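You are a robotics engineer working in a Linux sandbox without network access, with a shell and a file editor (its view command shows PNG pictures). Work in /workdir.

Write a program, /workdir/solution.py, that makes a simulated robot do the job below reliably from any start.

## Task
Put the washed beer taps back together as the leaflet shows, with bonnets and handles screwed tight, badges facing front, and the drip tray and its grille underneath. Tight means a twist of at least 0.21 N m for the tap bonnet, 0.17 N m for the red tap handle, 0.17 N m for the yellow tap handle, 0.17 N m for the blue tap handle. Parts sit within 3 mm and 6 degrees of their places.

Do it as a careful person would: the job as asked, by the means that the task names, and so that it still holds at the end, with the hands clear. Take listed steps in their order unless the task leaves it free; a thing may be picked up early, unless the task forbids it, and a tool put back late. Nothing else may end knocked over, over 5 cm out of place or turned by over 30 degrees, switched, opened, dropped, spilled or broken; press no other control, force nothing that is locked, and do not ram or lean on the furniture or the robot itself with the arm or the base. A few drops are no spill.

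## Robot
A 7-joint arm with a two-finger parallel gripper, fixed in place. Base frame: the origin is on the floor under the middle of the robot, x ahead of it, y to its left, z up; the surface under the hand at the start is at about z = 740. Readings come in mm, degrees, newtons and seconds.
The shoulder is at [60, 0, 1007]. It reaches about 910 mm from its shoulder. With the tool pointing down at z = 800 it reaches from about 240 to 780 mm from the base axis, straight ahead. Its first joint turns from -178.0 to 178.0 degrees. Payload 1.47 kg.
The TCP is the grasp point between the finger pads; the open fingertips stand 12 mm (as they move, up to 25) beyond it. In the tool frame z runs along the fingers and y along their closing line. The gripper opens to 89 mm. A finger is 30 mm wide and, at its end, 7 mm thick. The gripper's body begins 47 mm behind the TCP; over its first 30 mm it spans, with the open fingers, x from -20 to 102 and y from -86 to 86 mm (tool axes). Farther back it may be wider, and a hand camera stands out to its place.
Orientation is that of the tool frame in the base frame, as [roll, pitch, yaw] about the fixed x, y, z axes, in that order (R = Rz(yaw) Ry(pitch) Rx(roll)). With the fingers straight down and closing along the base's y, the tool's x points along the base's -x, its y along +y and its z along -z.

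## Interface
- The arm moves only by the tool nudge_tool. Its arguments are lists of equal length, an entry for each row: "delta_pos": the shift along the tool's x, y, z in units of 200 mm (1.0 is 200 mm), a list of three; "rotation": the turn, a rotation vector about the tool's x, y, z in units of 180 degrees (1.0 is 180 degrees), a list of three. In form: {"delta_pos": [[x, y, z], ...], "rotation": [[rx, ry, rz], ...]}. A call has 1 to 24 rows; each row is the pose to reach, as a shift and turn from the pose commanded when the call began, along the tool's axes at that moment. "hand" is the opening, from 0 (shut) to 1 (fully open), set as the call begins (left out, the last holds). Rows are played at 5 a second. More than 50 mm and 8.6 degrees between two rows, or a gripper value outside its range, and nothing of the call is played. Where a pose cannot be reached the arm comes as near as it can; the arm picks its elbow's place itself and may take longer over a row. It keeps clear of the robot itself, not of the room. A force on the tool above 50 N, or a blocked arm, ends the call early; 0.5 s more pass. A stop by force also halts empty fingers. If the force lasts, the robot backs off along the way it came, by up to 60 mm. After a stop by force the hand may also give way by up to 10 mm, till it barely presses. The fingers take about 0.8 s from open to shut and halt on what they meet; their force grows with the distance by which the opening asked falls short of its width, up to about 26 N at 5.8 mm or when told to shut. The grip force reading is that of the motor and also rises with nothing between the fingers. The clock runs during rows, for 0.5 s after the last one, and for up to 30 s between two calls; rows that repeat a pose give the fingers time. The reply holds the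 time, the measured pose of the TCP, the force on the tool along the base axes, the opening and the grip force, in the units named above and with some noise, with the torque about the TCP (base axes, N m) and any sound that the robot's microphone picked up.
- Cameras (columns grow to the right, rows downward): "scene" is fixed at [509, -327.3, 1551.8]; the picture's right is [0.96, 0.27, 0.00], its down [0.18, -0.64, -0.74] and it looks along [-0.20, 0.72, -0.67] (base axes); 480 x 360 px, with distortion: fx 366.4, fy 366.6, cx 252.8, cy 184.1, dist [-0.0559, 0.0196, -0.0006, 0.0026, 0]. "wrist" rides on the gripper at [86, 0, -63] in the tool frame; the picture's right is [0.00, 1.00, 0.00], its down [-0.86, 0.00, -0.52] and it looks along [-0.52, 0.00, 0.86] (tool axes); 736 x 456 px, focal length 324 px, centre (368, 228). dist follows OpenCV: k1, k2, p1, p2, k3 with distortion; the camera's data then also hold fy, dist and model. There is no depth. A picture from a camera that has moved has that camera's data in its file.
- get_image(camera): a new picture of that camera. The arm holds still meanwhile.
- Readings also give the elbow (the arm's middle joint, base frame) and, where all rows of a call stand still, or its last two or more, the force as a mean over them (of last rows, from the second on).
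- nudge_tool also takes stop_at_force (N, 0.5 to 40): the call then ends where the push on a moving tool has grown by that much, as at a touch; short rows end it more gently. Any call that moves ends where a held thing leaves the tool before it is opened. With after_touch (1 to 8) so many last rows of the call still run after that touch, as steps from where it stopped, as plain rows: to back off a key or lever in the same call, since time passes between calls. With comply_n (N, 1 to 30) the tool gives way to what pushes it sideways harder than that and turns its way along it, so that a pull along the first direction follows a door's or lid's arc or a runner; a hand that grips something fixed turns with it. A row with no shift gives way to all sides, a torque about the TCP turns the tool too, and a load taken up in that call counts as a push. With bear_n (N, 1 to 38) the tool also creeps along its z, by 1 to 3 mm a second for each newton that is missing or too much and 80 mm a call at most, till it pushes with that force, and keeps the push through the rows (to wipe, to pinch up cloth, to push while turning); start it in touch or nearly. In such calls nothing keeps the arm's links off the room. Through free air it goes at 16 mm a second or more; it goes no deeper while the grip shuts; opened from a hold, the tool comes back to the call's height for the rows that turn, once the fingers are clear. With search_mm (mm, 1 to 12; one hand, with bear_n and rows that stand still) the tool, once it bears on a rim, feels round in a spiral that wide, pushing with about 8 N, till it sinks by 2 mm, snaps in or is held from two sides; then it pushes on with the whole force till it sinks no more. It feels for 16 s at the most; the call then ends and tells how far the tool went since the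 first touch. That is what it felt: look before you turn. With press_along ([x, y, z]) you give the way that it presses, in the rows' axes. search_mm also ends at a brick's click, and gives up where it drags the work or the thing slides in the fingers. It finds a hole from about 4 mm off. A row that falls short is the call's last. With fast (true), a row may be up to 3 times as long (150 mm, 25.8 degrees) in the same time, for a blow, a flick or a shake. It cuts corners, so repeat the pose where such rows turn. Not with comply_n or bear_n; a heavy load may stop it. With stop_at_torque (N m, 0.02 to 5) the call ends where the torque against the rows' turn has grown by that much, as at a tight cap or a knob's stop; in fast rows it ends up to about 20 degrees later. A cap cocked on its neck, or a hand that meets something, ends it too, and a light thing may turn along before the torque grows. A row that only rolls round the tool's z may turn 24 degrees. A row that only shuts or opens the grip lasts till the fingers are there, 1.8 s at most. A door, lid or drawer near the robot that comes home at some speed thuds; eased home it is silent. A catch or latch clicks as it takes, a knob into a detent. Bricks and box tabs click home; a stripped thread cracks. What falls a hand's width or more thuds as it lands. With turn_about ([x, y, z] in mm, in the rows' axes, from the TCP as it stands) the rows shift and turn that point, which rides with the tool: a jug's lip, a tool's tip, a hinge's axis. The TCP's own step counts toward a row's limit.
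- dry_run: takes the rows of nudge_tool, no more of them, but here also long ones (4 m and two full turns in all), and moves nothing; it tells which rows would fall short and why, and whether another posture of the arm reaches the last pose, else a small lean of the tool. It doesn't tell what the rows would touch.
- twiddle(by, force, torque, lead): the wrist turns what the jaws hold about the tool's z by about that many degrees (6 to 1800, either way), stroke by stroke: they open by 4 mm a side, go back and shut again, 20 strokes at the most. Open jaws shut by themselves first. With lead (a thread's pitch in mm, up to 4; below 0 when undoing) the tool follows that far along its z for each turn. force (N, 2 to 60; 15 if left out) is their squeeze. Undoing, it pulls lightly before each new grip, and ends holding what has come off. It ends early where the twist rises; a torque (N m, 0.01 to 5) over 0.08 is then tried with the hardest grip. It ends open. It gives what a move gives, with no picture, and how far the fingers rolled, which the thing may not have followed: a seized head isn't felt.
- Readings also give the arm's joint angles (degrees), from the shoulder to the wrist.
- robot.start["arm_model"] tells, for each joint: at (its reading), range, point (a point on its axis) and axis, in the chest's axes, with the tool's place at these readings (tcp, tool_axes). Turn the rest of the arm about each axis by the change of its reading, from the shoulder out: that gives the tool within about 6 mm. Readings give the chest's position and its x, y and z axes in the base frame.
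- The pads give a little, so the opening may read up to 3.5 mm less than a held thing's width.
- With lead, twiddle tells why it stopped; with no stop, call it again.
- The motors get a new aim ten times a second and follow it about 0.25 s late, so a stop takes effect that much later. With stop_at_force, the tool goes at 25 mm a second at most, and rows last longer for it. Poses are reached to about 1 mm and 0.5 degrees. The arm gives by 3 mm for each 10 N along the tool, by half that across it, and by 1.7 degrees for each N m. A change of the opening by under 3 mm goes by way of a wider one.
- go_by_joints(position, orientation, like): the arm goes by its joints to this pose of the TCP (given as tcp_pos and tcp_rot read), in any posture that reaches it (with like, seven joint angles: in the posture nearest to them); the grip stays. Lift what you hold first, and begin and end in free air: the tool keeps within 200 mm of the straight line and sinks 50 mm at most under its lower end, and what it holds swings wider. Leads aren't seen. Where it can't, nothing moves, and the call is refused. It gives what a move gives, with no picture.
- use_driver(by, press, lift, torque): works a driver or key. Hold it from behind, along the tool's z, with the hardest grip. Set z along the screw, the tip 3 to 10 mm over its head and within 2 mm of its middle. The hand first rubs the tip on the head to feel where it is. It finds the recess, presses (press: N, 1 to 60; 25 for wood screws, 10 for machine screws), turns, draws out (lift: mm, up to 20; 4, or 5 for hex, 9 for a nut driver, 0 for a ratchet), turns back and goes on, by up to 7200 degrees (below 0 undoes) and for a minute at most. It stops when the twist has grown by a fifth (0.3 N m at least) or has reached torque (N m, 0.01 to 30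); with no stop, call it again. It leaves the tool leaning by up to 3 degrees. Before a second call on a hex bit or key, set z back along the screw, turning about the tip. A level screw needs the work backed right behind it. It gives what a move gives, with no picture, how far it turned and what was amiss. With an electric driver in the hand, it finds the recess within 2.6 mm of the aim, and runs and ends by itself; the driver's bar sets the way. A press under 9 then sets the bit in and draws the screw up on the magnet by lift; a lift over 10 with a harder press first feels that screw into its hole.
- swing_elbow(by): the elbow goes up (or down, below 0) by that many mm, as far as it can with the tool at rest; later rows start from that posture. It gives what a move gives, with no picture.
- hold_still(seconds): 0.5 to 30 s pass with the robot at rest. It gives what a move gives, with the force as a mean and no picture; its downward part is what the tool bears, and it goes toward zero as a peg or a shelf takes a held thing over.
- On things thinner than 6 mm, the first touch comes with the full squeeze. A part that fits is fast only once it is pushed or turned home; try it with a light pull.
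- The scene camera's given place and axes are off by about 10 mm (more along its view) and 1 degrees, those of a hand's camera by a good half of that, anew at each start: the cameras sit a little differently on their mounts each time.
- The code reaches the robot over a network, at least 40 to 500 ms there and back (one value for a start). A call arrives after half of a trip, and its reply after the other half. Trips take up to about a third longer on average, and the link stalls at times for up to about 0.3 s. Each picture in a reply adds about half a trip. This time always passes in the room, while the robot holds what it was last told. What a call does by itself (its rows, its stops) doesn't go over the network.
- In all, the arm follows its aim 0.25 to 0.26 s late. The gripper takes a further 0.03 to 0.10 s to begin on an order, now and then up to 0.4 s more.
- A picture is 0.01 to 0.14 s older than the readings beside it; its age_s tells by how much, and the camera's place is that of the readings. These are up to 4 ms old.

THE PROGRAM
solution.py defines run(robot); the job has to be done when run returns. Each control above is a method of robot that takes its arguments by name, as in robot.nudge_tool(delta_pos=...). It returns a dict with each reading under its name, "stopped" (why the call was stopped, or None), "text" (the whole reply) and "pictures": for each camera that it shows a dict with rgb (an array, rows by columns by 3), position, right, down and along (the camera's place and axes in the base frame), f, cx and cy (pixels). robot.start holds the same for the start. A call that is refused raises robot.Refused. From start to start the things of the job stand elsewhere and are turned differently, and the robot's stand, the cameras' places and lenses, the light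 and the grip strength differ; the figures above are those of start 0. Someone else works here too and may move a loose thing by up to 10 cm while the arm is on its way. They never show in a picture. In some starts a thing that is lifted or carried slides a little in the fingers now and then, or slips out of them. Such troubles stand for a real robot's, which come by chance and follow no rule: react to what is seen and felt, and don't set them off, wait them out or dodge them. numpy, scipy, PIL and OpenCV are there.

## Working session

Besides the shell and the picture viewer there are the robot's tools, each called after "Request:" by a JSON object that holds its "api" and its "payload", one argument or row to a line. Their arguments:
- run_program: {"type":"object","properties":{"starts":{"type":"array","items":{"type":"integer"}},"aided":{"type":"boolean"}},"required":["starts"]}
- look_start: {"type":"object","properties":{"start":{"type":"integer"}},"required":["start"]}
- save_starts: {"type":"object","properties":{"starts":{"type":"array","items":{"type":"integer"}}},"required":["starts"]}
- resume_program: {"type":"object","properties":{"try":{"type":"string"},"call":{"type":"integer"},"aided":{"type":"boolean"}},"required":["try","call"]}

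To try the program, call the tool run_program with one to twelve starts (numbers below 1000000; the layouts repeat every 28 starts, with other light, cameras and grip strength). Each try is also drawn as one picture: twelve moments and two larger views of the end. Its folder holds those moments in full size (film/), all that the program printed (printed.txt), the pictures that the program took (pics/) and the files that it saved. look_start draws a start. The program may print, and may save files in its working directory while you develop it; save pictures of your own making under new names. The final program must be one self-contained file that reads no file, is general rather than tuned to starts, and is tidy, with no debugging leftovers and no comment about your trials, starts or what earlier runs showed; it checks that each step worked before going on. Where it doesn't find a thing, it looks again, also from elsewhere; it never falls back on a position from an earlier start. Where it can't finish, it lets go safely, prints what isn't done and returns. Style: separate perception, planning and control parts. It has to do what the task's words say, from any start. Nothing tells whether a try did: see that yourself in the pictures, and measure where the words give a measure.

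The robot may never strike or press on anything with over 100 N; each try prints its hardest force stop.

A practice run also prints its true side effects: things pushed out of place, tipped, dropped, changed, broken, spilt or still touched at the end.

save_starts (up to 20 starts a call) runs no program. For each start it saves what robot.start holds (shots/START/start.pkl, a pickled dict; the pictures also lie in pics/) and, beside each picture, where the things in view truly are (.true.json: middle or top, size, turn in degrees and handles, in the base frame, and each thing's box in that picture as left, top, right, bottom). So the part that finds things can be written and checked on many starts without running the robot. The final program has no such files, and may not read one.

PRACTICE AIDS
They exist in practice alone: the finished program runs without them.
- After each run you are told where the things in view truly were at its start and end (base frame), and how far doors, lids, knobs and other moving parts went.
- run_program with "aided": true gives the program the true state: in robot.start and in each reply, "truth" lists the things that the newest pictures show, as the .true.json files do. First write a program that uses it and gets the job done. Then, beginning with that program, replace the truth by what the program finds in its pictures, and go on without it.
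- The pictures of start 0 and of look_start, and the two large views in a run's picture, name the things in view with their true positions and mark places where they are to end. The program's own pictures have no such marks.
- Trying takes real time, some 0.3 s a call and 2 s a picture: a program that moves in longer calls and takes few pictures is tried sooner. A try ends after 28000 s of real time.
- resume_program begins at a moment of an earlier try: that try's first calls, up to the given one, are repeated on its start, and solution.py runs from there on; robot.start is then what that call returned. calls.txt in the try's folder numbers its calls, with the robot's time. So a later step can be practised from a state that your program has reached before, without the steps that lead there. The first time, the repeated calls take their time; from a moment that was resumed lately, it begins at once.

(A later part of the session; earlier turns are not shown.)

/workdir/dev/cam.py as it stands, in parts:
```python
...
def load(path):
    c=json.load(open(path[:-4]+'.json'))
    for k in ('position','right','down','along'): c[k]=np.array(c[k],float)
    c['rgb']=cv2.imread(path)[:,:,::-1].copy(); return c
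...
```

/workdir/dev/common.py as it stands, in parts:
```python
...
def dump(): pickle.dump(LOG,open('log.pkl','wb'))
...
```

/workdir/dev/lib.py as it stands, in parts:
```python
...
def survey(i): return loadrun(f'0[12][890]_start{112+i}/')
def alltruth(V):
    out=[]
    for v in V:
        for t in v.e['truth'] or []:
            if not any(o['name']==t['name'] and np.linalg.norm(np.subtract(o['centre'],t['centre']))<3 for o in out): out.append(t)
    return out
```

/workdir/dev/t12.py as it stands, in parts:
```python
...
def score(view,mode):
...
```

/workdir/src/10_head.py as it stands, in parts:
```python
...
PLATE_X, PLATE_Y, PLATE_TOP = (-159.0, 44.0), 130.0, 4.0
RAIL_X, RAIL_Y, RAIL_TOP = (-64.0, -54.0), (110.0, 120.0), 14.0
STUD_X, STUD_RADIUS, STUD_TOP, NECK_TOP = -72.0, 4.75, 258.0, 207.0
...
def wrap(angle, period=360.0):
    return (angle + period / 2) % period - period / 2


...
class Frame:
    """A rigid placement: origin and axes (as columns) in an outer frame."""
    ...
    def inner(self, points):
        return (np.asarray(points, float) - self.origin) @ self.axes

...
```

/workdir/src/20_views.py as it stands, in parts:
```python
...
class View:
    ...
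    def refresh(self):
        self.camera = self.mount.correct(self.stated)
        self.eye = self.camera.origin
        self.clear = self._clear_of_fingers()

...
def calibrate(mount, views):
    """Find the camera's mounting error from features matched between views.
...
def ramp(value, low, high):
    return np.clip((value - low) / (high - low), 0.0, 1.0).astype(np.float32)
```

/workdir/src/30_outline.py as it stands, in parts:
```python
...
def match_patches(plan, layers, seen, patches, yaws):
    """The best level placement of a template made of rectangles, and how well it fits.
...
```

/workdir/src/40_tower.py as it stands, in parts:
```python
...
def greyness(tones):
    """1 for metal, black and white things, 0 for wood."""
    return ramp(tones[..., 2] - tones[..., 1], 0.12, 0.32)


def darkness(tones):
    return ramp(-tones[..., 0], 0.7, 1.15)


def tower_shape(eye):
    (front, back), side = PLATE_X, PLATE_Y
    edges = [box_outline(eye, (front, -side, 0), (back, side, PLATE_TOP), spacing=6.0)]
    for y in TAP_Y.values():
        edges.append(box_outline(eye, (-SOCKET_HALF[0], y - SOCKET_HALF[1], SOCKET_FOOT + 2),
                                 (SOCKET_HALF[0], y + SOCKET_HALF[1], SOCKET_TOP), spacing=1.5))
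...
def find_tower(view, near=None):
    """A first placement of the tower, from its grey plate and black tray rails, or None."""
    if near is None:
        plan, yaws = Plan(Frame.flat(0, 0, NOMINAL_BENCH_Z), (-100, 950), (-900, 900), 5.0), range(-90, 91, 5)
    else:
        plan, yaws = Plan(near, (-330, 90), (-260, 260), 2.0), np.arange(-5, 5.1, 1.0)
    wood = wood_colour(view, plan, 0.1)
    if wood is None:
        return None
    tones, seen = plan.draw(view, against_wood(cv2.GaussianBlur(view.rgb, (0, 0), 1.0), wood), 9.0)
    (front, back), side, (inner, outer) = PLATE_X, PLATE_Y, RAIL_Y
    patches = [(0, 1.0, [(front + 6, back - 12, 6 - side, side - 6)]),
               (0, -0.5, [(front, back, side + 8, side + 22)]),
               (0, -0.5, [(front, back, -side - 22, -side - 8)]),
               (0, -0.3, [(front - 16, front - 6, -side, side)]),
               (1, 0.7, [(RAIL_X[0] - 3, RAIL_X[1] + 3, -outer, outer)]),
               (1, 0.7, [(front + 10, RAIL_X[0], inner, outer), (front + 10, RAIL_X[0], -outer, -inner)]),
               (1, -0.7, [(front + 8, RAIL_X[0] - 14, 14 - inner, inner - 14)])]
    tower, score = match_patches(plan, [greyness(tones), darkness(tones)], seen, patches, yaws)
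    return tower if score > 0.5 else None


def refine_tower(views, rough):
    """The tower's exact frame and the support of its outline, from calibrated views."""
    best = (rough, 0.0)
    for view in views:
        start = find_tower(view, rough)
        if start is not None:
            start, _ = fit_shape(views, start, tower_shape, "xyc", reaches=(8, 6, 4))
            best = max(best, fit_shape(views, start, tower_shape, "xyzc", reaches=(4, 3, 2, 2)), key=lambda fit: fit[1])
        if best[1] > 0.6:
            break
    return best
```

```bash
cd /workdir && python3 - <<'E'
s=open('src/40_tower.py').read()
s=s.replace('''def darkness(tones):
    return ramp(-tones[..., 0], 0.7, 1.15)
''','''def darkness(tones):
    return ramp(-tones[..., 0], 0.7, 1.15)


def dark_lines(tones, width):
    """1 for streaks that are darker than both their sides and under so many cells wide."""
    lightness = np.ascontiguousarray(tones[..., 0])
    return ramp(cv2.morphologyEx(lightness, cv2.MORPH_BLACKHAT, np.ones((width, width), np.uint8)), 0.1, 0.45)
''')
s=s.replace('"""A first placement of the tower, from its grey plate and black tray rails, or None."""','"""A first placement of the tower, from its grey plate and black tray rails, and its score."""')
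s=s.replace("    if wood is None:\n        return None\n","    if wood is None:\n        return near, 0.0\n")
s=s.replace('''    tower, score = match_patches(plan, [greyness(tones), darkness(tones)], seen, patches, yaws)
    return tower if score > 0.5 else None''','''    return match_patches(plan, [greyness(tones), dark_lines(tones, int(35 / plan.step))], seen, patches, yaws)''')
s=s.replace('''        start = find_tower(view, rough)
        if start is not None:''','''        start, score = find_tower(view, rough)
        if score > 0.6:''')
open('src/40_tower.py','w').write(s)
s=open('src/10_head.py').read()
s=s.replace("RAIL_X, RAIL_Y, RAIL_TOP = (-64.0, -54.0), (110.0, 120.0), 14.0","RAIL_X, RAIL_Y, RAIL_TOP = (-62.0, -54.0), (110.0, 120.0), 15.0")
open('src/10_head.py','w').write(s)
E
cat >> dev/lib.py <<'E'
LAY=[i for i in range(28) if i not in (17,19)]
def cached2(i):
    err,T=pickle.load(open(f'/workdir/dev/cache/s{i}.pkl','rb'))
    V=survey(i); V[0].mount.error=err
    for v in V: v.refresh()
    return V[-9:],Frame(*T),alltruth(V)
E
cat > dev/t13.py <<'E'
exec(open('/workdir/dev/lib.py').read())
for i in LAY[int(sys.argv[1])::2]:
    V=survey(i); t=time.time(); n=calibrate(V[0].mount,V[-9:]); t=time.time()-t
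    rough,s0=find_tower(V[-9]); T,s=refine_tower(V[-9:],rough)
    pickle.dump((V[0].mount.error,(T.origin,T.axes)),open(f'/workdir/dev/cache/s{i}.pkl','wb'))
    tt=alltruth(V); L=[x for x in tt if x['name']=='beer tap leaflet']
    print(i,n,'%.1fs'%t,'%.2f'%s0,T.origin.round(1),'%.1f'%T.yaw,'%.2f'%s,'leaflet',[(T.inner(l['centre']).round(),round(wrap(l['yaw']-T.yaw+90,180))) for l in L],len(tt),flush=True)
E
(OMP_NUM_THREADS=1 python3 dev/t13.py 0 > v/o0.txt & OMP_NUM_THREADS=1 python3 dev/t13.py 1 > v/o1.txt; wait); cat v/o0.txt v/o1.txt | sort -n
python3 - <<'E'
exec(open('/workdir/dev/lib.py').read())
S={}
for i in LAY:
    V,T,tt=cached2(i)
    for t in tt: S.setdefault(t['name'],[]).append((*T.inner(t['centre']),*t['size'],wrap(t['yaw']-T.yaw,180)))
for k,a in S.items():
    a=np.array(a); print(k,len(a),a.min(0).round(),a.max(0).round())
E
```

```text
0 882 9.2s 0.89 [360.8 523.2 739.7] 45.0 0.72 leaflet [] 16
1 773 7.0s 0.94 [431.4 522.8 739.6] 45.0 0.77 leaflet [] 16
2 928 11.0s 0.93 [431.5 523.8 739.6] 45.0 0.72 leaflet [] 17
3 930 7.2s 0.90 [725.3 115.3 739.7] 0.0 0.75 leaflet [] 16
4 786 9.3s 0.91 [625.3 164.7 739.7] -0.0 0.65 leaflet [] 16
5 1043 10.8s 0.95 [395.9 558.8 739.5] 45.0 0.71 leaflet [] 16
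6 901 9.8s 0.89 [724.8  65.4 739.2] 0.0 0.72 leaflet [] 16
7 916 9.2s 0.93 [ 593.6 -431.4  739.3] -45.0 0.70 leaflet [] 16
8 1096 7.9s 0.91 [466.6 559.1 739.8] 45.0 0.76 leaflet [] 17
9 1038 9.6s 0.91 [725.   15.6 739.9] 0.1 0.76 leaflet [] 16
10 869 7.0s 0.95 [360.9 522.8 740. ] 45.0 0.76 leaflet [] 16
11 738 6.7s 0.87 [ 594.2 -431.6  739.3] -45.0 0.78 leaflet [] 16
12 916 9.7s 0.90 [360.6 522.8 739.8] 45.0 0.77 leaflet [] 17
13 918 7.4s 0.92 [674.9 115.5 739.8] 0.0 0.79 leaflet [] 16
14 892 7.4s 0.93 [674.7  65.1 739.4] 0.1 0.75 leaflet [] 17
15 1245 11.5s 0.92 [431.4 593.7 739.4] 45.0 0.68 leaflet [] 16
16 1072 11.2s 0.92 [360.2 594.  740.7] 44.9 0.73 leaflet [] 16
18 808 9.5s 0.81 [675.2  64.8 739.9] -0.0 0.75 leaflet [] 16
20 755 7.2s 0.94 [537.9 558.6 739.8] 45.0 0.76 leaflet [] 16
21 1084 8.0s 0.83 [ 629.3 -325.4  739.5] -45.0 0.77 leaflet [] 17
22 962 8.8s 0.85 [675.  115.4 739.6] 0.0 0.75 leaflet [] 16
23 1207 11.0s 0.93 [ 558.6 -537.   739.6] -44.9 0.75 leaflet [] 17
24 793 6.2s 0.92 [325.8 558.6 739.5] 45.0 0.75 leaflet [] 17
25 727 6.8s 0.96 [395.8 558.5 738.8] 44.9 0.65 leaflet [] 16
26 889 7.6s 0.92 [725.4 165.8 738.9] 0.1 0.62 leaflet [] 16
27 1011 8.6s 0.97 [ 594.  -290.5  739.7] -45.0 0.73 leaflet [] 17
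ball washer 78 [-323. -420.    4.   19.   18.   10.  -90.] [ 59. 105.   6.  19.  18.  10.  88.]
seal ring 78 [-324. -440.    3.   19.   18.    8.  -90.] [ 90. 183.   5.  19.  18.   8.  90.]
brass collar 78 [-321. -419.    5.   19.   18.   12.  -88.] [ 96. 126.   7.  19.  18.  12.  87.]
red badge 26 [-185.  266.   44.   58.   12.   78.  -90.] [-35. 313.  46.  58.  12.  78.  90.]
yellow badge 26 [-106.  256.   44.   58.   12.   78.  -90.] [ 45. 313.  46.  58.  12.  78.  90.]
blue badge 26 [-266.  260.   44.   58.   12.   78.  -90.] [-115.  312.   46.   58.   12.   78.   90.]
drip tray 26 [-266.  -61.   11.  216.   90.   24.  -90.] [-212.   49.   13.  216.   90.   24.   90.]
drip grille 26 [ -12. -313.   10.  207.   81.   22.  -90.] [  68. -240.   12.  207.   81.   22.   90.]
tap bonnet 33 [-165. -263.   14.   30.   30.   30.  -89.] [ -45. -145.   16.   30.   30.   30.   86.]
red tap handle 26 [-219.  158.   55.   25.   25.   84.  -89.] [ -8. 205.  57.  25.  25.  84.  90.]
yellow tap handle 1 [ 67. 167.  56.  25.  25.  84.  81.] [ 67. 167.  56.  25.  25.  84.  81.]
```

```bash
cd /workdir; ls; ls src dev runs | head -100; cat build.sh
```

```text
__pycache__
build.sh
dev
pics
runs
shots
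solution.py
src
start0
v
dev:
base.py
cache
cal.py
cam.py
common.py
geo.py
lib.py
run_survey.py
t1.py
t10.py
t11.py
t12.py
t13.py
t2.py
t3.py
t4.py
t5.py
t6.py
t7.py
t8.py
t9.py
x1.py
x2.py
x3.py
x4.npy

runs:
002_start1
005_start4
006_start4
007_start12
008_start23
008_start4
009_start0
009_start1
009_start12
009_start17
009_start21
009_start23
009_start24
009_start26
009_start3
009_start6
009_start8
009_start9
010_start4
011_start4
012_start4
013_start32
014_start32
015_start32
016_start32
016_start4
017_start32
018_start112
018_start113
018_start114
018_start115
018_start116
018_start117
018_start118
018_start119
018_start120
018_start121
018_start122
018_start123
019_start124
019_start125
019_start126
019_start127
019_start128
019_start129
019_start130
019_start131
019_start132
019_start133
019_start134
019_start135
020_start136
020_start137
020_start138
020_start139

src:
10_head.py
20_views.py
30_outline.py
40_tower.py
60_reach.py
70_arm.py
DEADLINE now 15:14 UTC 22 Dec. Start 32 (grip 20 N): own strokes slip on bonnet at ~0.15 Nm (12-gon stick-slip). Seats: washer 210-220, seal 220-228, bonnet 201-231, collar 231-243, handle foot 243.
Rings that snag at stud top drop home on release. Red handle on blue stud did not engage a thread.
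resume_program diverges when force stops were involved (relative rows) - avoid.
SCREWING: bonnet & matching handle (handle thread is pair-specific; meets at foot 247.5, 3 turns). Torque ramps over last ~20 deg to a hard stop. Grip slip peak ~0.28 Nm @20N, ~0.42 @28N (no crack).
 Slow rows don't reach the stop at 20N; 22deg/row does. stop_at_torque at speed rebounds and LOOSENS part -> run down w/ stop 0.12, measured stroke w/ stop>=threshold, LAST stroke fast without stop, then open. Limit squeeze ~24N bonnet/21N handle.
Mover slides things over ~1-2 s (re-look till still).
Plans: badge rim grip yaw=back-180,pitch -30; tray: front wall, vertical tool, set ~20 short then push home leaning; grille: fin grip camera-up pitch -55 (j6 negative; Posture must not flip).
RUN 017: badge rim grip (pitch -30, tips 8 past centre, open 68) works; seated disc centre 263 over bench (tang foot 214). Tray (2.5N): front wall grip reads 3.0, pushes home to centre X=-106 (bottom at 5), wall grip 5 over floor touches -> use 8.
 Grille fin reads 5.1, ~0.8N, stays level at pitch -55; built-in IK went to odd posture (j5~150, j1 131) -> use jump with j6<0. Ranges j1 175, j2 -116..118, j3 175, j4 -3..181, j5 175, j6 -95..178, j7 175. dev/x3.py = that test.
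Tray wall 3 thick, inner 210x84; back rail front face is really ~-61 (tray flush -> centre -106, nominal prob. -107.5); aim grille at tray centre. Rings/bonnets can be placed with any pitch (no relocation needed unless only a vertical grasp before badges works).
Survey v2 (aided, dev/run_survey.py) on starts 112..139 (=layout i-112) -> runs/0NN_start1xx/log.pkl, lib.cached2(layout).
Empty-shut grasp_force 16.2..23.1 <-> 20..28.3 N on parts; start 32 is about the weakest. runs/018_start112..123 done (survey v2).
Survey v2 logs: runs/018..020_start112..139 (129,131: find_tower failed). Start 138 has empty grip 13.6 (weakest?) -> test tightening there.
#!/bin/bash
# ./build.sh            -> the real program;  ./build.sh dev/x.py -> with a dev tail
cd /workdir; cat src/*.py $@ > solution.py; python3 -m py_compile solution.py && wc -l solution.py
```

```bash
cd /workdir; cat src/10_head.py src/20_views.py
```

```text
"""Put the washed beer taps back together in the order of their leaflet.

Lengths are in mm, angles in degrees and forces in N. The tower's frame has its origin on the
column's axis, x towards the back, y to the left as seen from the front, and the base's z.
"""
from dataclasses import dataclass, field, replace
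from itertools import takewhile

import cv2
import numpy as np
from scipy.optimize import least_squares
from scipy.spatial.transform import Rotation

# ======================================================================================
# Shapes of the things (heights are counted from the bench top)
# ======================================================================================

NOMINAL_BENCH_Z = 740.0

PLATE_X, PLATE_Y, PLATE_TOP = (-159.0, 44.0), 130.0, 4.0
RAIL_X, RAIL_Y, RAIL_TOP = (-62.0, -54.0), (110.0, 120.0), 15.0
STUD_X, STUD_RADIUS, STUD_TOP, NECK_TOP = -72.0, 4.75, 258.0, 207.0
SOCKET_HALF, SOCKET_FOOT, SOCKET_TOP = (11.0, 16.0), 212.0, 228.0
BAR_RADIUS, BAR_HALF, BAR_HEIGHT, COLUMN_RADIUS = 27.0, 106.0, 185.0, 27.0
TAP_Y = {"red": 76.0, "yellow": 0.0, "blue": -76.0}


# ======================================================================================
# Geometry
# ======================================================================================

UP = np.array([0.0, 0.0, 1.0])
TOOL_DOWN = np.diag([-1.0, 1.0, -1.0])


def unit(v):
    return v / np.linalg.norm(v, axis=-1, keepdims=True)


def wrap(angle, period=360.0):
    return (angle + period / 2) % period - period / 2


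def bearing(v):
    return float(np.degrees(np.arctan2(v[1], v[0])))


def heading(angle):
    return np.array([np.cos(np.radians(angle)), np.sin(np.radians(angle)), 0.0])


def turn_z(angle):
    return Rotation.from_euler("z", angle, degrees=True).as_matrix()


def turn_by(vector):
    return Rotation.from_rotvec(vector, degrees=True).as_matrix()


def turn_vector(matrix):
    return Rotation.from_matrix(matrix).as_rotvec(degrees=True)


@dataclass
class Frame:
    """A rigid placement: origin and axes (as columns) in an outer frame."""
    origin: np.ndarray
    axes: np.ndarray

    @classmethod
    def flat(cls, x, y, z, yaw=0.0):
        return cls(np.array([x, y, z], float), turn_z(yaw))

    @property
    def yaw(self):
        return bearing(self.axes[:, 0])

    def outer(self, points):
        return np.asarray(points, float) @ self.axes.T + self.origin

    def inner(self, points):
        return (np.asarray(points, float) - self.origin) @ self.axes

    def inverse(self):
        return Frame(-self.origin @ self.axes, self.axes.T)

    def __matmul__(self, other):
        return Frame(self.outer(other.origin), self.axes @ other.axes)


@dataclass
class Pose:
    """A tool pose. yaw is the way the hand camera looks and counts whole turns; a pitch above
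    zero swings the fingertips that way, a roll above zero swings them to the left."""
    point: np.ndarray
    yaw: float
    pitch: float = 0.0
    roll: float = 0.0

    @property
    def axes(self):
        angles = [self.yaw, -self.pitch, self.roll]
        return Rotation.from_euler("ZYX", angles, degrees=True).as_matrix() @ TOOL_DOWN

    @property
    def frame(self):
        return Frame(np.asarray(self.point, float), self.axes)

    @classmethod
    def of(cls, frame, near_yaw):
        yaw, pitch, roll = Rotation.from_matrix(frame.axes @ TOOL_DOWN).as_euler("ZYX", degrees=True)
        return cls(frame.origin.copy(), near_yaw + wrap(yaw - near_yaw), -pitch, roll)

    def shifted(self, shift):
        return replace(self, point=self.point + np.asarray(shift, float))

    def raised(self, by):
        return self.shifted(by * UP)

    def at_height(self, z):
        return self.raised(z - self.point[2])

    def towards(self, other, share):
        def mix(a, b):
            return a + share * (b - a)
        return Pose(mix(self.point, other.point), mix(self.yaw, other.yaw),
                    mix(self.pitch, other.pitch), mix(self.roll, other.roll))


# ======================================================================================
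# Perception: pictures and the hand camera's calibration
# ======================================================================================

CAMERA_IN_TOOL = np.array([86.0, 0.0, -63.0])


def fingertip_depth(opening):
    """How far the fingertips stand beyond the TCP; the fingers swing on 55 mm links."""
    return float(np.sqrt(55.0 ** 2 - (opening / 2 - 9.0) ** 2) - 30.0)


class Mount:
    """How the hand camera really sits, as a correction of the place that its pictures state."""

    def __init__(self):
        self.error = np.zeros(6)
        self.offsets = []

    def note(self, stated, tool):
        self.offsets.append(stated.origin - tool.outer(CAMERA_IN_TOOL))

    def correct(self, stated, error=None):
        error = self.error if error is None else error
        origin = stated.outer(error[:3]) - np.median(self.offsets, axis=0)
        return Frame(origin, stated.axes @ turn_by(error[3:]))


class View:
    """A picture of the hand camera, with the tool's pose and opening at that time."""

    def __init__(self, picture, tool, opening, mount):
        self.rgb = np.ascontiguousarray(picture["rgb"], dtype=np.uint8)
        axes = np.array([picture["right"], picture["down"], picture["along"]], float).T
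        self.stated = Frame(np.array(picture["position"], float), Rotation.from_matrix(axes).as_matrix())
        self.focal = float(picture["f"])
        self.centre = np.array([picture["cx"], picture["cy"]], float) - 0.5
        self.tool, self.opening, self.mount = tool, opening, mount
        mount.note(self.stated, tool)
        self.refresh()

    def refresh(self):
        self.camera = self.mount.correct(self.stated)
        self.eye = self.camera.origin
        self.clear = self._clear_of_fingers()

    def project(self, points):
        local = self.camera.inner(points)
        return self.centre + self.focal * local[..., :2] / np.maximum(local[..., 2:], 1e-3)

    def rays(self, pixels, camera=None):
        flat = (np.asarray(pixels, float) - self.centre) / self.focal
        local = np.concatenate([flat, np.ones_like(flat[..., :1])], axis=-1)
        return local @ (camera or self.camera).axes.T

    def on_level(self, pixels, z):
        rays = self.rays(pixels)
        return self.eye + rays * (z - self.eye[2]) / np.minimum(rays[..., 2:], -1e-3)

    def sample(self, image, pixels):
        pixels = np.asarray(pixels, np.float32)
        grid = np.clip(pixels if pixels.ndim == 3 else pixels.reshape(1, -1, 2), -9, 9999)
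        values = cv2.remap(image, grid, None, cv2.INTER_LINEAR)
        return values.reshape(pixels.shape[:-1] + image.shape[2:])

    def shows(self, points):
        """Which points lie in the picture and not behind a finger."""
        return self.sample(self.clear, self.project(points)) == 255

    def _clear_of_fingers(self):
        mask = np.full(self.rgb.shape[:2], 255, np.uint8)
        tip, gap = fingertip_depth(self.opening), self.opening / 2
        blocks = [((-1.5, 10.0), (tip + 2, tip - 20)), ((-1.5, 17.0), (tip - 14, tip - 50)),
                  ((-12.0, 43.0), (tip - 44, -60.0))]
        for side in (-1, 1):
            for across, depth in blocks:
                corners = [(x, side * (gap + y), z) for x in (-18, 18) for y in across for z in depth]
                pixels = self.project(self.tool.outer(corners))
                cv2.fillConvexPoly(mask, cv2.convexHull(np.round(pixels).astype(np.int32)), 0)
        return mask


def calibrate(mount, views):
    """Find the camera's mounting error from features matched between views.

    Returns the number of matches that agree with the result.
    """
    sift = cv2.SIFT_create(nfeatures=2500, contrastThreshold=0.012, enable_precise_upscale=True)
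    features = []
    for view in views:
        keys, codes = sift.detectAndCompute(cv2.cvtColor(view.rgb, cv2.COLOR_RGB2GRAY), view.clear)
        features.append((np.array([key.pt for key in keys]), codes))

    def misfit(error, pairs):
        cameras = [mount.correct(view.stated, error) for view in views]
        distances = []
        for i, j, pixels_i, pixels_j in pairs:
            ray_i, ray_j = views[i].rays(pixels_i, cameras[i]), views[j].rays(pixels_j, cameras[j])
            base = cameras[j].origin - cameras[i].origin
            line_i, line_j = np.cross(base, ray_j), np.cross(ray_i, base)
            norm = np.hypot(np.linalg.norm(line_i @ cameras[i].axes[:, :2], axis=1),
                            np.linalg.norm(line_j @ cameras[j].axes[:, :2], axis=1))
            distances.append(views[i].focal * np.sum(ray_i * line_i, axis=1) / np.maximum(norm, 1e-9))
        return np.concatenate(distances)

    pairs = []
    for i, (pixels_i, codes_i) in enumerate(features):
        for j, (pixels_j, codes_j) in enumerate(features[:i]):
            if min(len(pixels_i), len(pixels_j)) < 10 or np.linalg.norm(views[i].eye - views[j].eye) < 30:
                continue
            found = [a for a, b in cv2.BFMatcher().knnMatch(codes_i, codes_j, k=2)
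                     if a.distance < 0.78 * b.distance]
            a, b = pixels_i[[m.queryIdx for m in found]], pixels_j[[m.trainIdx for m in found]]
            near = np.abs(misfit(mount.error, [(i, j, a, b)])) < 18 if found else []
            if np.sum(near) >= 8:
                pairs.append((i, j, a[near], b[near]))
    if not pairs:
        return 0
    for scale in (5.0, 1.5, 0.4):
        mount.error = least_squares(misfit, mount.error, args=(pairs,), loss="cauchy", f_scale=scale).x
    for view in views:
        view.refresh()
    return int(np.sum(np.abs(misfit(mount.error, pairs)) < 0.8))


class Plan:
    """A level grid of points, for looking at a picture as if from straight above."""

    def __init__(self, frame, x_range, y_range, step):
        self.frame, self.step = frame, step
        self.corner = np.array([x_range[0], y_range[0]], float)
        x, y = np.meshgrid(np.arange(*x_range, step), np.arange(*y_range, step))
        self.local = np.stack([x, y, np.zeros_like(x)], axis=-1)

    def points(self, height):
        return self.frame.outer(self.local + height * UP)

    def draw(self, view, image, height):
        """The image on the grid at this height, and which cells it covers."""
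        pixels = view.project(self.points(height))
        return view.sample(image, pixels), view.sample(view.clear, pixels) == 255

    def point(self, column, row, height=0.0):
        return self.frame.outer([*(self.corner + self.step * np.array([column, row])), height])


def wood_colour(view, plan, share):
    """The colour of the warmest share of what a view shows of a plan, or None if that is little."""
    rgb, seen = plan.draw(view, view.rgb, 0.0)
    colours = rgb[seen].astype(float)
    if len(colours) < 60:
        return None
    warmth = np.minimum(colours[:, 0], 2 * colours[:, 1] - colours[:, 0] / 2) - colours[:, 2]
    return np.median(colours[warmth >= np.quantile(warmth, 1 - share)], axis=0)


def against_wood(rgb, wood):
    """Lightness, redness and blueness on a log scale, all zero for the bench's wood."""
    logs = np.log((rgb.astype(np.float32) + 8) / (wood.astype(np.float32) + 8))
    red, green, blue = np.moveaxis(logs, -1, 0)
    return np.stack([logs.mean(axis=-1), red - green, blue - green], axis=-1)


def ramp(value, low, high):
    return np.clip((value - low) / (high - low), 0.0, 1.0).astype(np.float32)
```

```bash
cd /workdir; cat src/30_outline.py src/40_tower.py
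```

```text
# ======================================================================================
# Perception: fitting known outlines to pictures
# ======================================================================================
# An outline is an array of rows (point, tangent) in a thing's own frame. A shape is a function
# that gives the outline that is seen from an eye, whose place is given in that frame too.


def line(start, end, spacing=3.0):
    start, end = np.array(start, float), np.array(end, float)
    count = max(2, int(np.linalg.norm(end - start) / spacing))
    shares = (np.arange(count)[:, None] + 0.5) / count
    return np.hstack([start + shares * (end - start), np.tile(unit(end - start), (count, 1))])


def arc(centre, radius, middle=0.0, half=180.0, spacing=1.5, plane=(0, 1)):
    count = max(3, int(2 * np.radians(half) * radius / spacing))
    angles = np.radians(middle + half * (2 * (np.arange(count) + 0.5) / count - 1))[:, None]
    u, v = np.eye(3)[list(plane)]
    return np.hstack([np.array(centre, float) + radius * (np.cos(angles) * u + np.sin(angles) * v),
                      np.cos(angles) * v - np.sin(angles) * u])


def flanks(eye, foot, top, radii, spacing=1.5):
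    """The two sides of an upright cylinder or cone."""
    foot, top = np.array(foot, float), np.array(top, float)
    away = eye - foot
    spread = np.degrees(np.arccos(min(1.0, radii[0] / max(np.hypot(*away[:2]), 1e-6))))
    ways = [heading(bearing(away) + side * spread) for side in (-1, 1)]
    return np.vstack([line(foot + radii[0] * way, top + radii[1] * way, spacing) for way in ways])


def box_outline(eye, low, high, spacing=2.0):
    """The silhouette of a box, without the edges on which it stands."""
    bounds = np.array([low, high], float)
    facing = np.array([eye < bounds[0], eye > bounds[1]])
    edges = []
    for along, a, b in ((0, 1, 2), (1, 0, 2), (2, 0, 1)):
        for i, j in ((0, 0), (0, 1), (1, 0), (1, 1)):
            if facing[i, a] != facing[j, b] and (b != 2 or j == 1):
                ends = bounds.copy()
                ends[:, a], ends[:, b] = bounds[i, a], bounds[j, b]
                edges.append(line(ends[0], ends[1], spacing))
    return np.vstack(edges)


def rectangle(half_x, half_y, z, corner=0.0, spacing=3.0):
    return np.vstack([line((s * half_x, corner - half_y, z), (s * half_x, half_y - corner, z), spacing)
                      for s in (-1, 1)]
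                     + [line((corner - half_x, s * half_y, z), (half_x - corner, s * half_y, z), spacing)
                        for s in (-1, 1)])


def nearest_edges(view, points, tangents, reach):
    """For each outline point: the clearest edge across it, the way across, and its contrast."""
    pixels = view.project(points)
    along = unit(view.project(points + 0.5 * tangents) - pixels + 1e-9)
    across = along[:, ::-1] * [-1, 1]
    steps = np.arange(-reach - 1.0, reach + 1.01, 0.5)
    grid = pixels[:, None] + steps[:, None] * across[:, None]
    image = cv2.GaussianBlur(view.rgb.astype(np.float32), (0, 0), 0.6)
    profile = sum(view.sample(image, grid + shift * along[:, None]) for shift in (-1, 0, 1)) / 3
    slope = np.linalg.norm(profile[:, 2:] - profile[:, :-2], axis=-1)
    before, here, after = slope[:, :-2], slope[:, 1:-1], slope[:, 2:]
    steps = steps[2:-2]
    rating = np.where((here >= before) & (here > after), np.sqrt(here), 0) * np.exp(-(steps / reach) ** 2)
    best = np.arange(len(pixels)), rating.argmax(axis=1)
    bend = np.minimum(before[best] - 2 * here[best] + after[best], -1e-6)
    offset = steps[best[1]] + np.clip(0.25 * (before[best] - after[best]) / bend, -0.5, 0.5)
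    return pixels + offset[:, None] * across, across, np.where(rating[best] > 0, here[best], 0.0)


def fit_shape(views, frame, shape, free, reaches=(6, 4, 2.5, 2)):
    """Move a frame till its shape lies on the pictures' edges.

    free names the ways it may move: x, y, z, and turns a, b, c about these axes. Returns the
    frame and the share of the outline in view that is backed by an edge.
    """
    chosen = ["xyzabc".index(way) for way in free]
    support = 0.0

    def moved(values):
        step = np.zeros(6)
        step[chosen] = values
        return frame @ Frame(step[:3], turn_by(step[3:]))

    def misfit(values):
        trial = moved(values)
        gaps = [weight * np.sum((view.project(trial.outer(points)) - edges) * across, axis=1)
                for view, points, edges, across, weight in matches]
        return np.concatenate(gaps + [0.05 * values])

    for reach in reaches:
        matches = []
        for view in views:
            outline = shape(frame.inner(view.eye))
            outline = outline[view.shows(frame.outer(outline[:, :3]))] if len(outline) else outline
            if len(outline) >= 8:
                edges, across, contrast = nearest_edges(
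                    view, frame.outer(outline[:, :3]), outline[:, 3:] @ frame.axes.T, reach)
                matches.append((view, outline[:, :3], edges, across, ramp(contrast, 3.0, 12.0)))
        if not matches:
            return frame, 0.0
        result = least_squares(misfit, np.zeros(len(chosen)), loss="cauchy", f_scale=reach / 5)
        frame = moved(result.x)
        weights = np.concatenate([match[-1] for match in matches])
        support = float(np.mean((weights > 0.3) & (np.abs(result.fun[:len(weights)]) < 0.8 * weights)))
    return frame, support


def match_patches(plan, layers, seen, patches, yaws):
    """The best level placement of a template made of rectangles, and how well it fits.

    A patch is (layer, weight, rectangles); the score sums the weighted means of the layers over
    the rectangles (x0, x1, y0, y1). Cells that are not seen count as undecided.
    """
    span = max(np.hypot(x, y) for _, _, boxes in patches for box in boxes for x in box[:2] for y in box[2:])
    size = int(span / plan.step) + 2
    grid = np.stack(np.meshgrid(*[np.arange(-size, size + 1) * plan.step] * 2), axis=-1)
    layers = [np.where(seen, layer - 0.5, 0).astype(np.float32) for layer in layers]
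    best = (-np.inf, None)
    for yaw in yaws:
        x, y = np.moveaxis(grid @ turn_z(yaw)[:2, :2], -1, 0)
        kernels = np.zeros((len(layers),) + x.shape, np.float32)
        for layer, weight, boxes in patches:
            cover = sum(ramp(np.minimum(np.minimum(x - x0, x1 - x), np.minimum(y - y0, y1 - y)),
                             -plan.step / 2, plan.step / 2) for x0, x1, y0, y1 in boxes)
            kernels[layer] += weight * cover / cover.sum()
        score = sum(cv2.filter2D(layer, -1, kernel, borderType=cv2.BORDER_CONSTANT)
                    for layer, kernel in zip(layers, kernels))
        _, top, _, (column, row) = cv2.minMaxLoc(score)
        if top > best[0]:
            best = (top, Frame(plan.point(column, row), plan.frame.axes @ turn_z(yaw)))
    return best[1], best[0] / (0.5 * sum(abs(weight) for _, weight, _ in patches))


# ======================================================================================
# Perception: the tower
# ======================================================================================


def greyness(tones):
    """1 for metal, black and white things, 0 for wood."""
    return ramp(tones[..., 2] - tones[..., 1], 0.12, 0.32)


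def darkness(tones):
    return ramp(-tones[..., 0], 0.7, 1.15)


def dark_lines(tones, width):
    """1 for streaks that are darker than both their sides and under so many cells wide."""
    lightness = np.ascontiguousarray(tones[..., 0])
    return ramp(cv2.morphologyEx(lightness, cv2.MORPH_BLACKHAT, np.ones((width, width), np.uint8)), 0.1, 0.45)


def tower_shape(eye):
    (front, back), side = PLATE_X, PLATE_Y
    edges = [box_outline(eye, (front, -side, 0), (back, side, PLATE_TOP), spacing=6.0)]
    for y in TAP_Y.values():
        edges.append(box_outline(eye, (-SOCKET_HALF[0], y - SOCKET_HALF[1], SOCKET_FOOT + 2),
                                 (SOCKET_HALF[0], y + SOCKET_HALF[1], SOCKET_TOP), spacing=1.5))
        edges.append(flanks(eye, (STUD_X, y, NECK_TOP + 8), (STUD_X, y, STUD_TOP - 2), [STUD_RADIUS] * 2))
    return np.vstack(edges)


def find_tower(view, near=None):
    """A first placement of the tower, from its grey plate and black tray rails, and its score."""
    if near is None:
        plan, yaws = Plan(Frame.flat(0, 0, NOMINAL_BENCH_Z), (-100, 950), (-900, 900), 5.0), range(-90, 91, 5)
    else:
        plan, yaws = Plan(near, (-330, 90), (-260, 260), 2.0), np.arange(-5, 5.1, 1.0)
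    wood = wood_colour(view, plan, 0.1)
    if wood is None:
        return near, 0.0
    tones, seen = plan.draw(view, against_wood(cv2.GaussianBlur(view.rgb, (0, 0), 1.0), wood), 9.0)
    (front, back), side, (inner, outer) = PLATE_X, PLATE_Y, RAIL_Y
    patches = [(0, 1.0, [(front + 6, back - 12, 6 - side, side - 6)]),
               (0, -0.5, [(front, back, side + 8, side + 22)]),
               (0, -0.5, [(front, back, -side - 22, -side - 8)]),
               (0, -0.3, [(front - 16, front - 6, -side, side)]),
               (1, 0.7, [(RAIL_X[0] - 3, RAIL_X[1] + 3, -outer, outer)]),
               (1, 0.7, [(front + 10, RAIL_X[0], inner, outer), (front + 10, RAIL_X[0], -outer, -inner)]),
               (1, -0.7, [(front + 8, RAIL_X[0] - 14, 14 - inner, inner - 14)])]
    return match_patches(plan, [greyness(tones), dark_lines(tones, int(35 / plan.step))], seen, patches, yaws)


def refine_tower(views, rough):
    """The tower's exact frame and the support of its outline, from calibrated views."""
    best = (rough, 0.0)
    for view in views:
        start, score = find_tower(view, rough)
        if score > 0.6:
            start, _ = fit_shape(views, start, tower_shape, "xyc", reaches=(8, 6, 4))
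            best = max(best, fit_shape(views, start, tower_shape, "xyzc", reaches=(4, 3, 2, 2)), key=lambda fit: fit[1])
        if best[1] > 0.6:
            break
    return best
```

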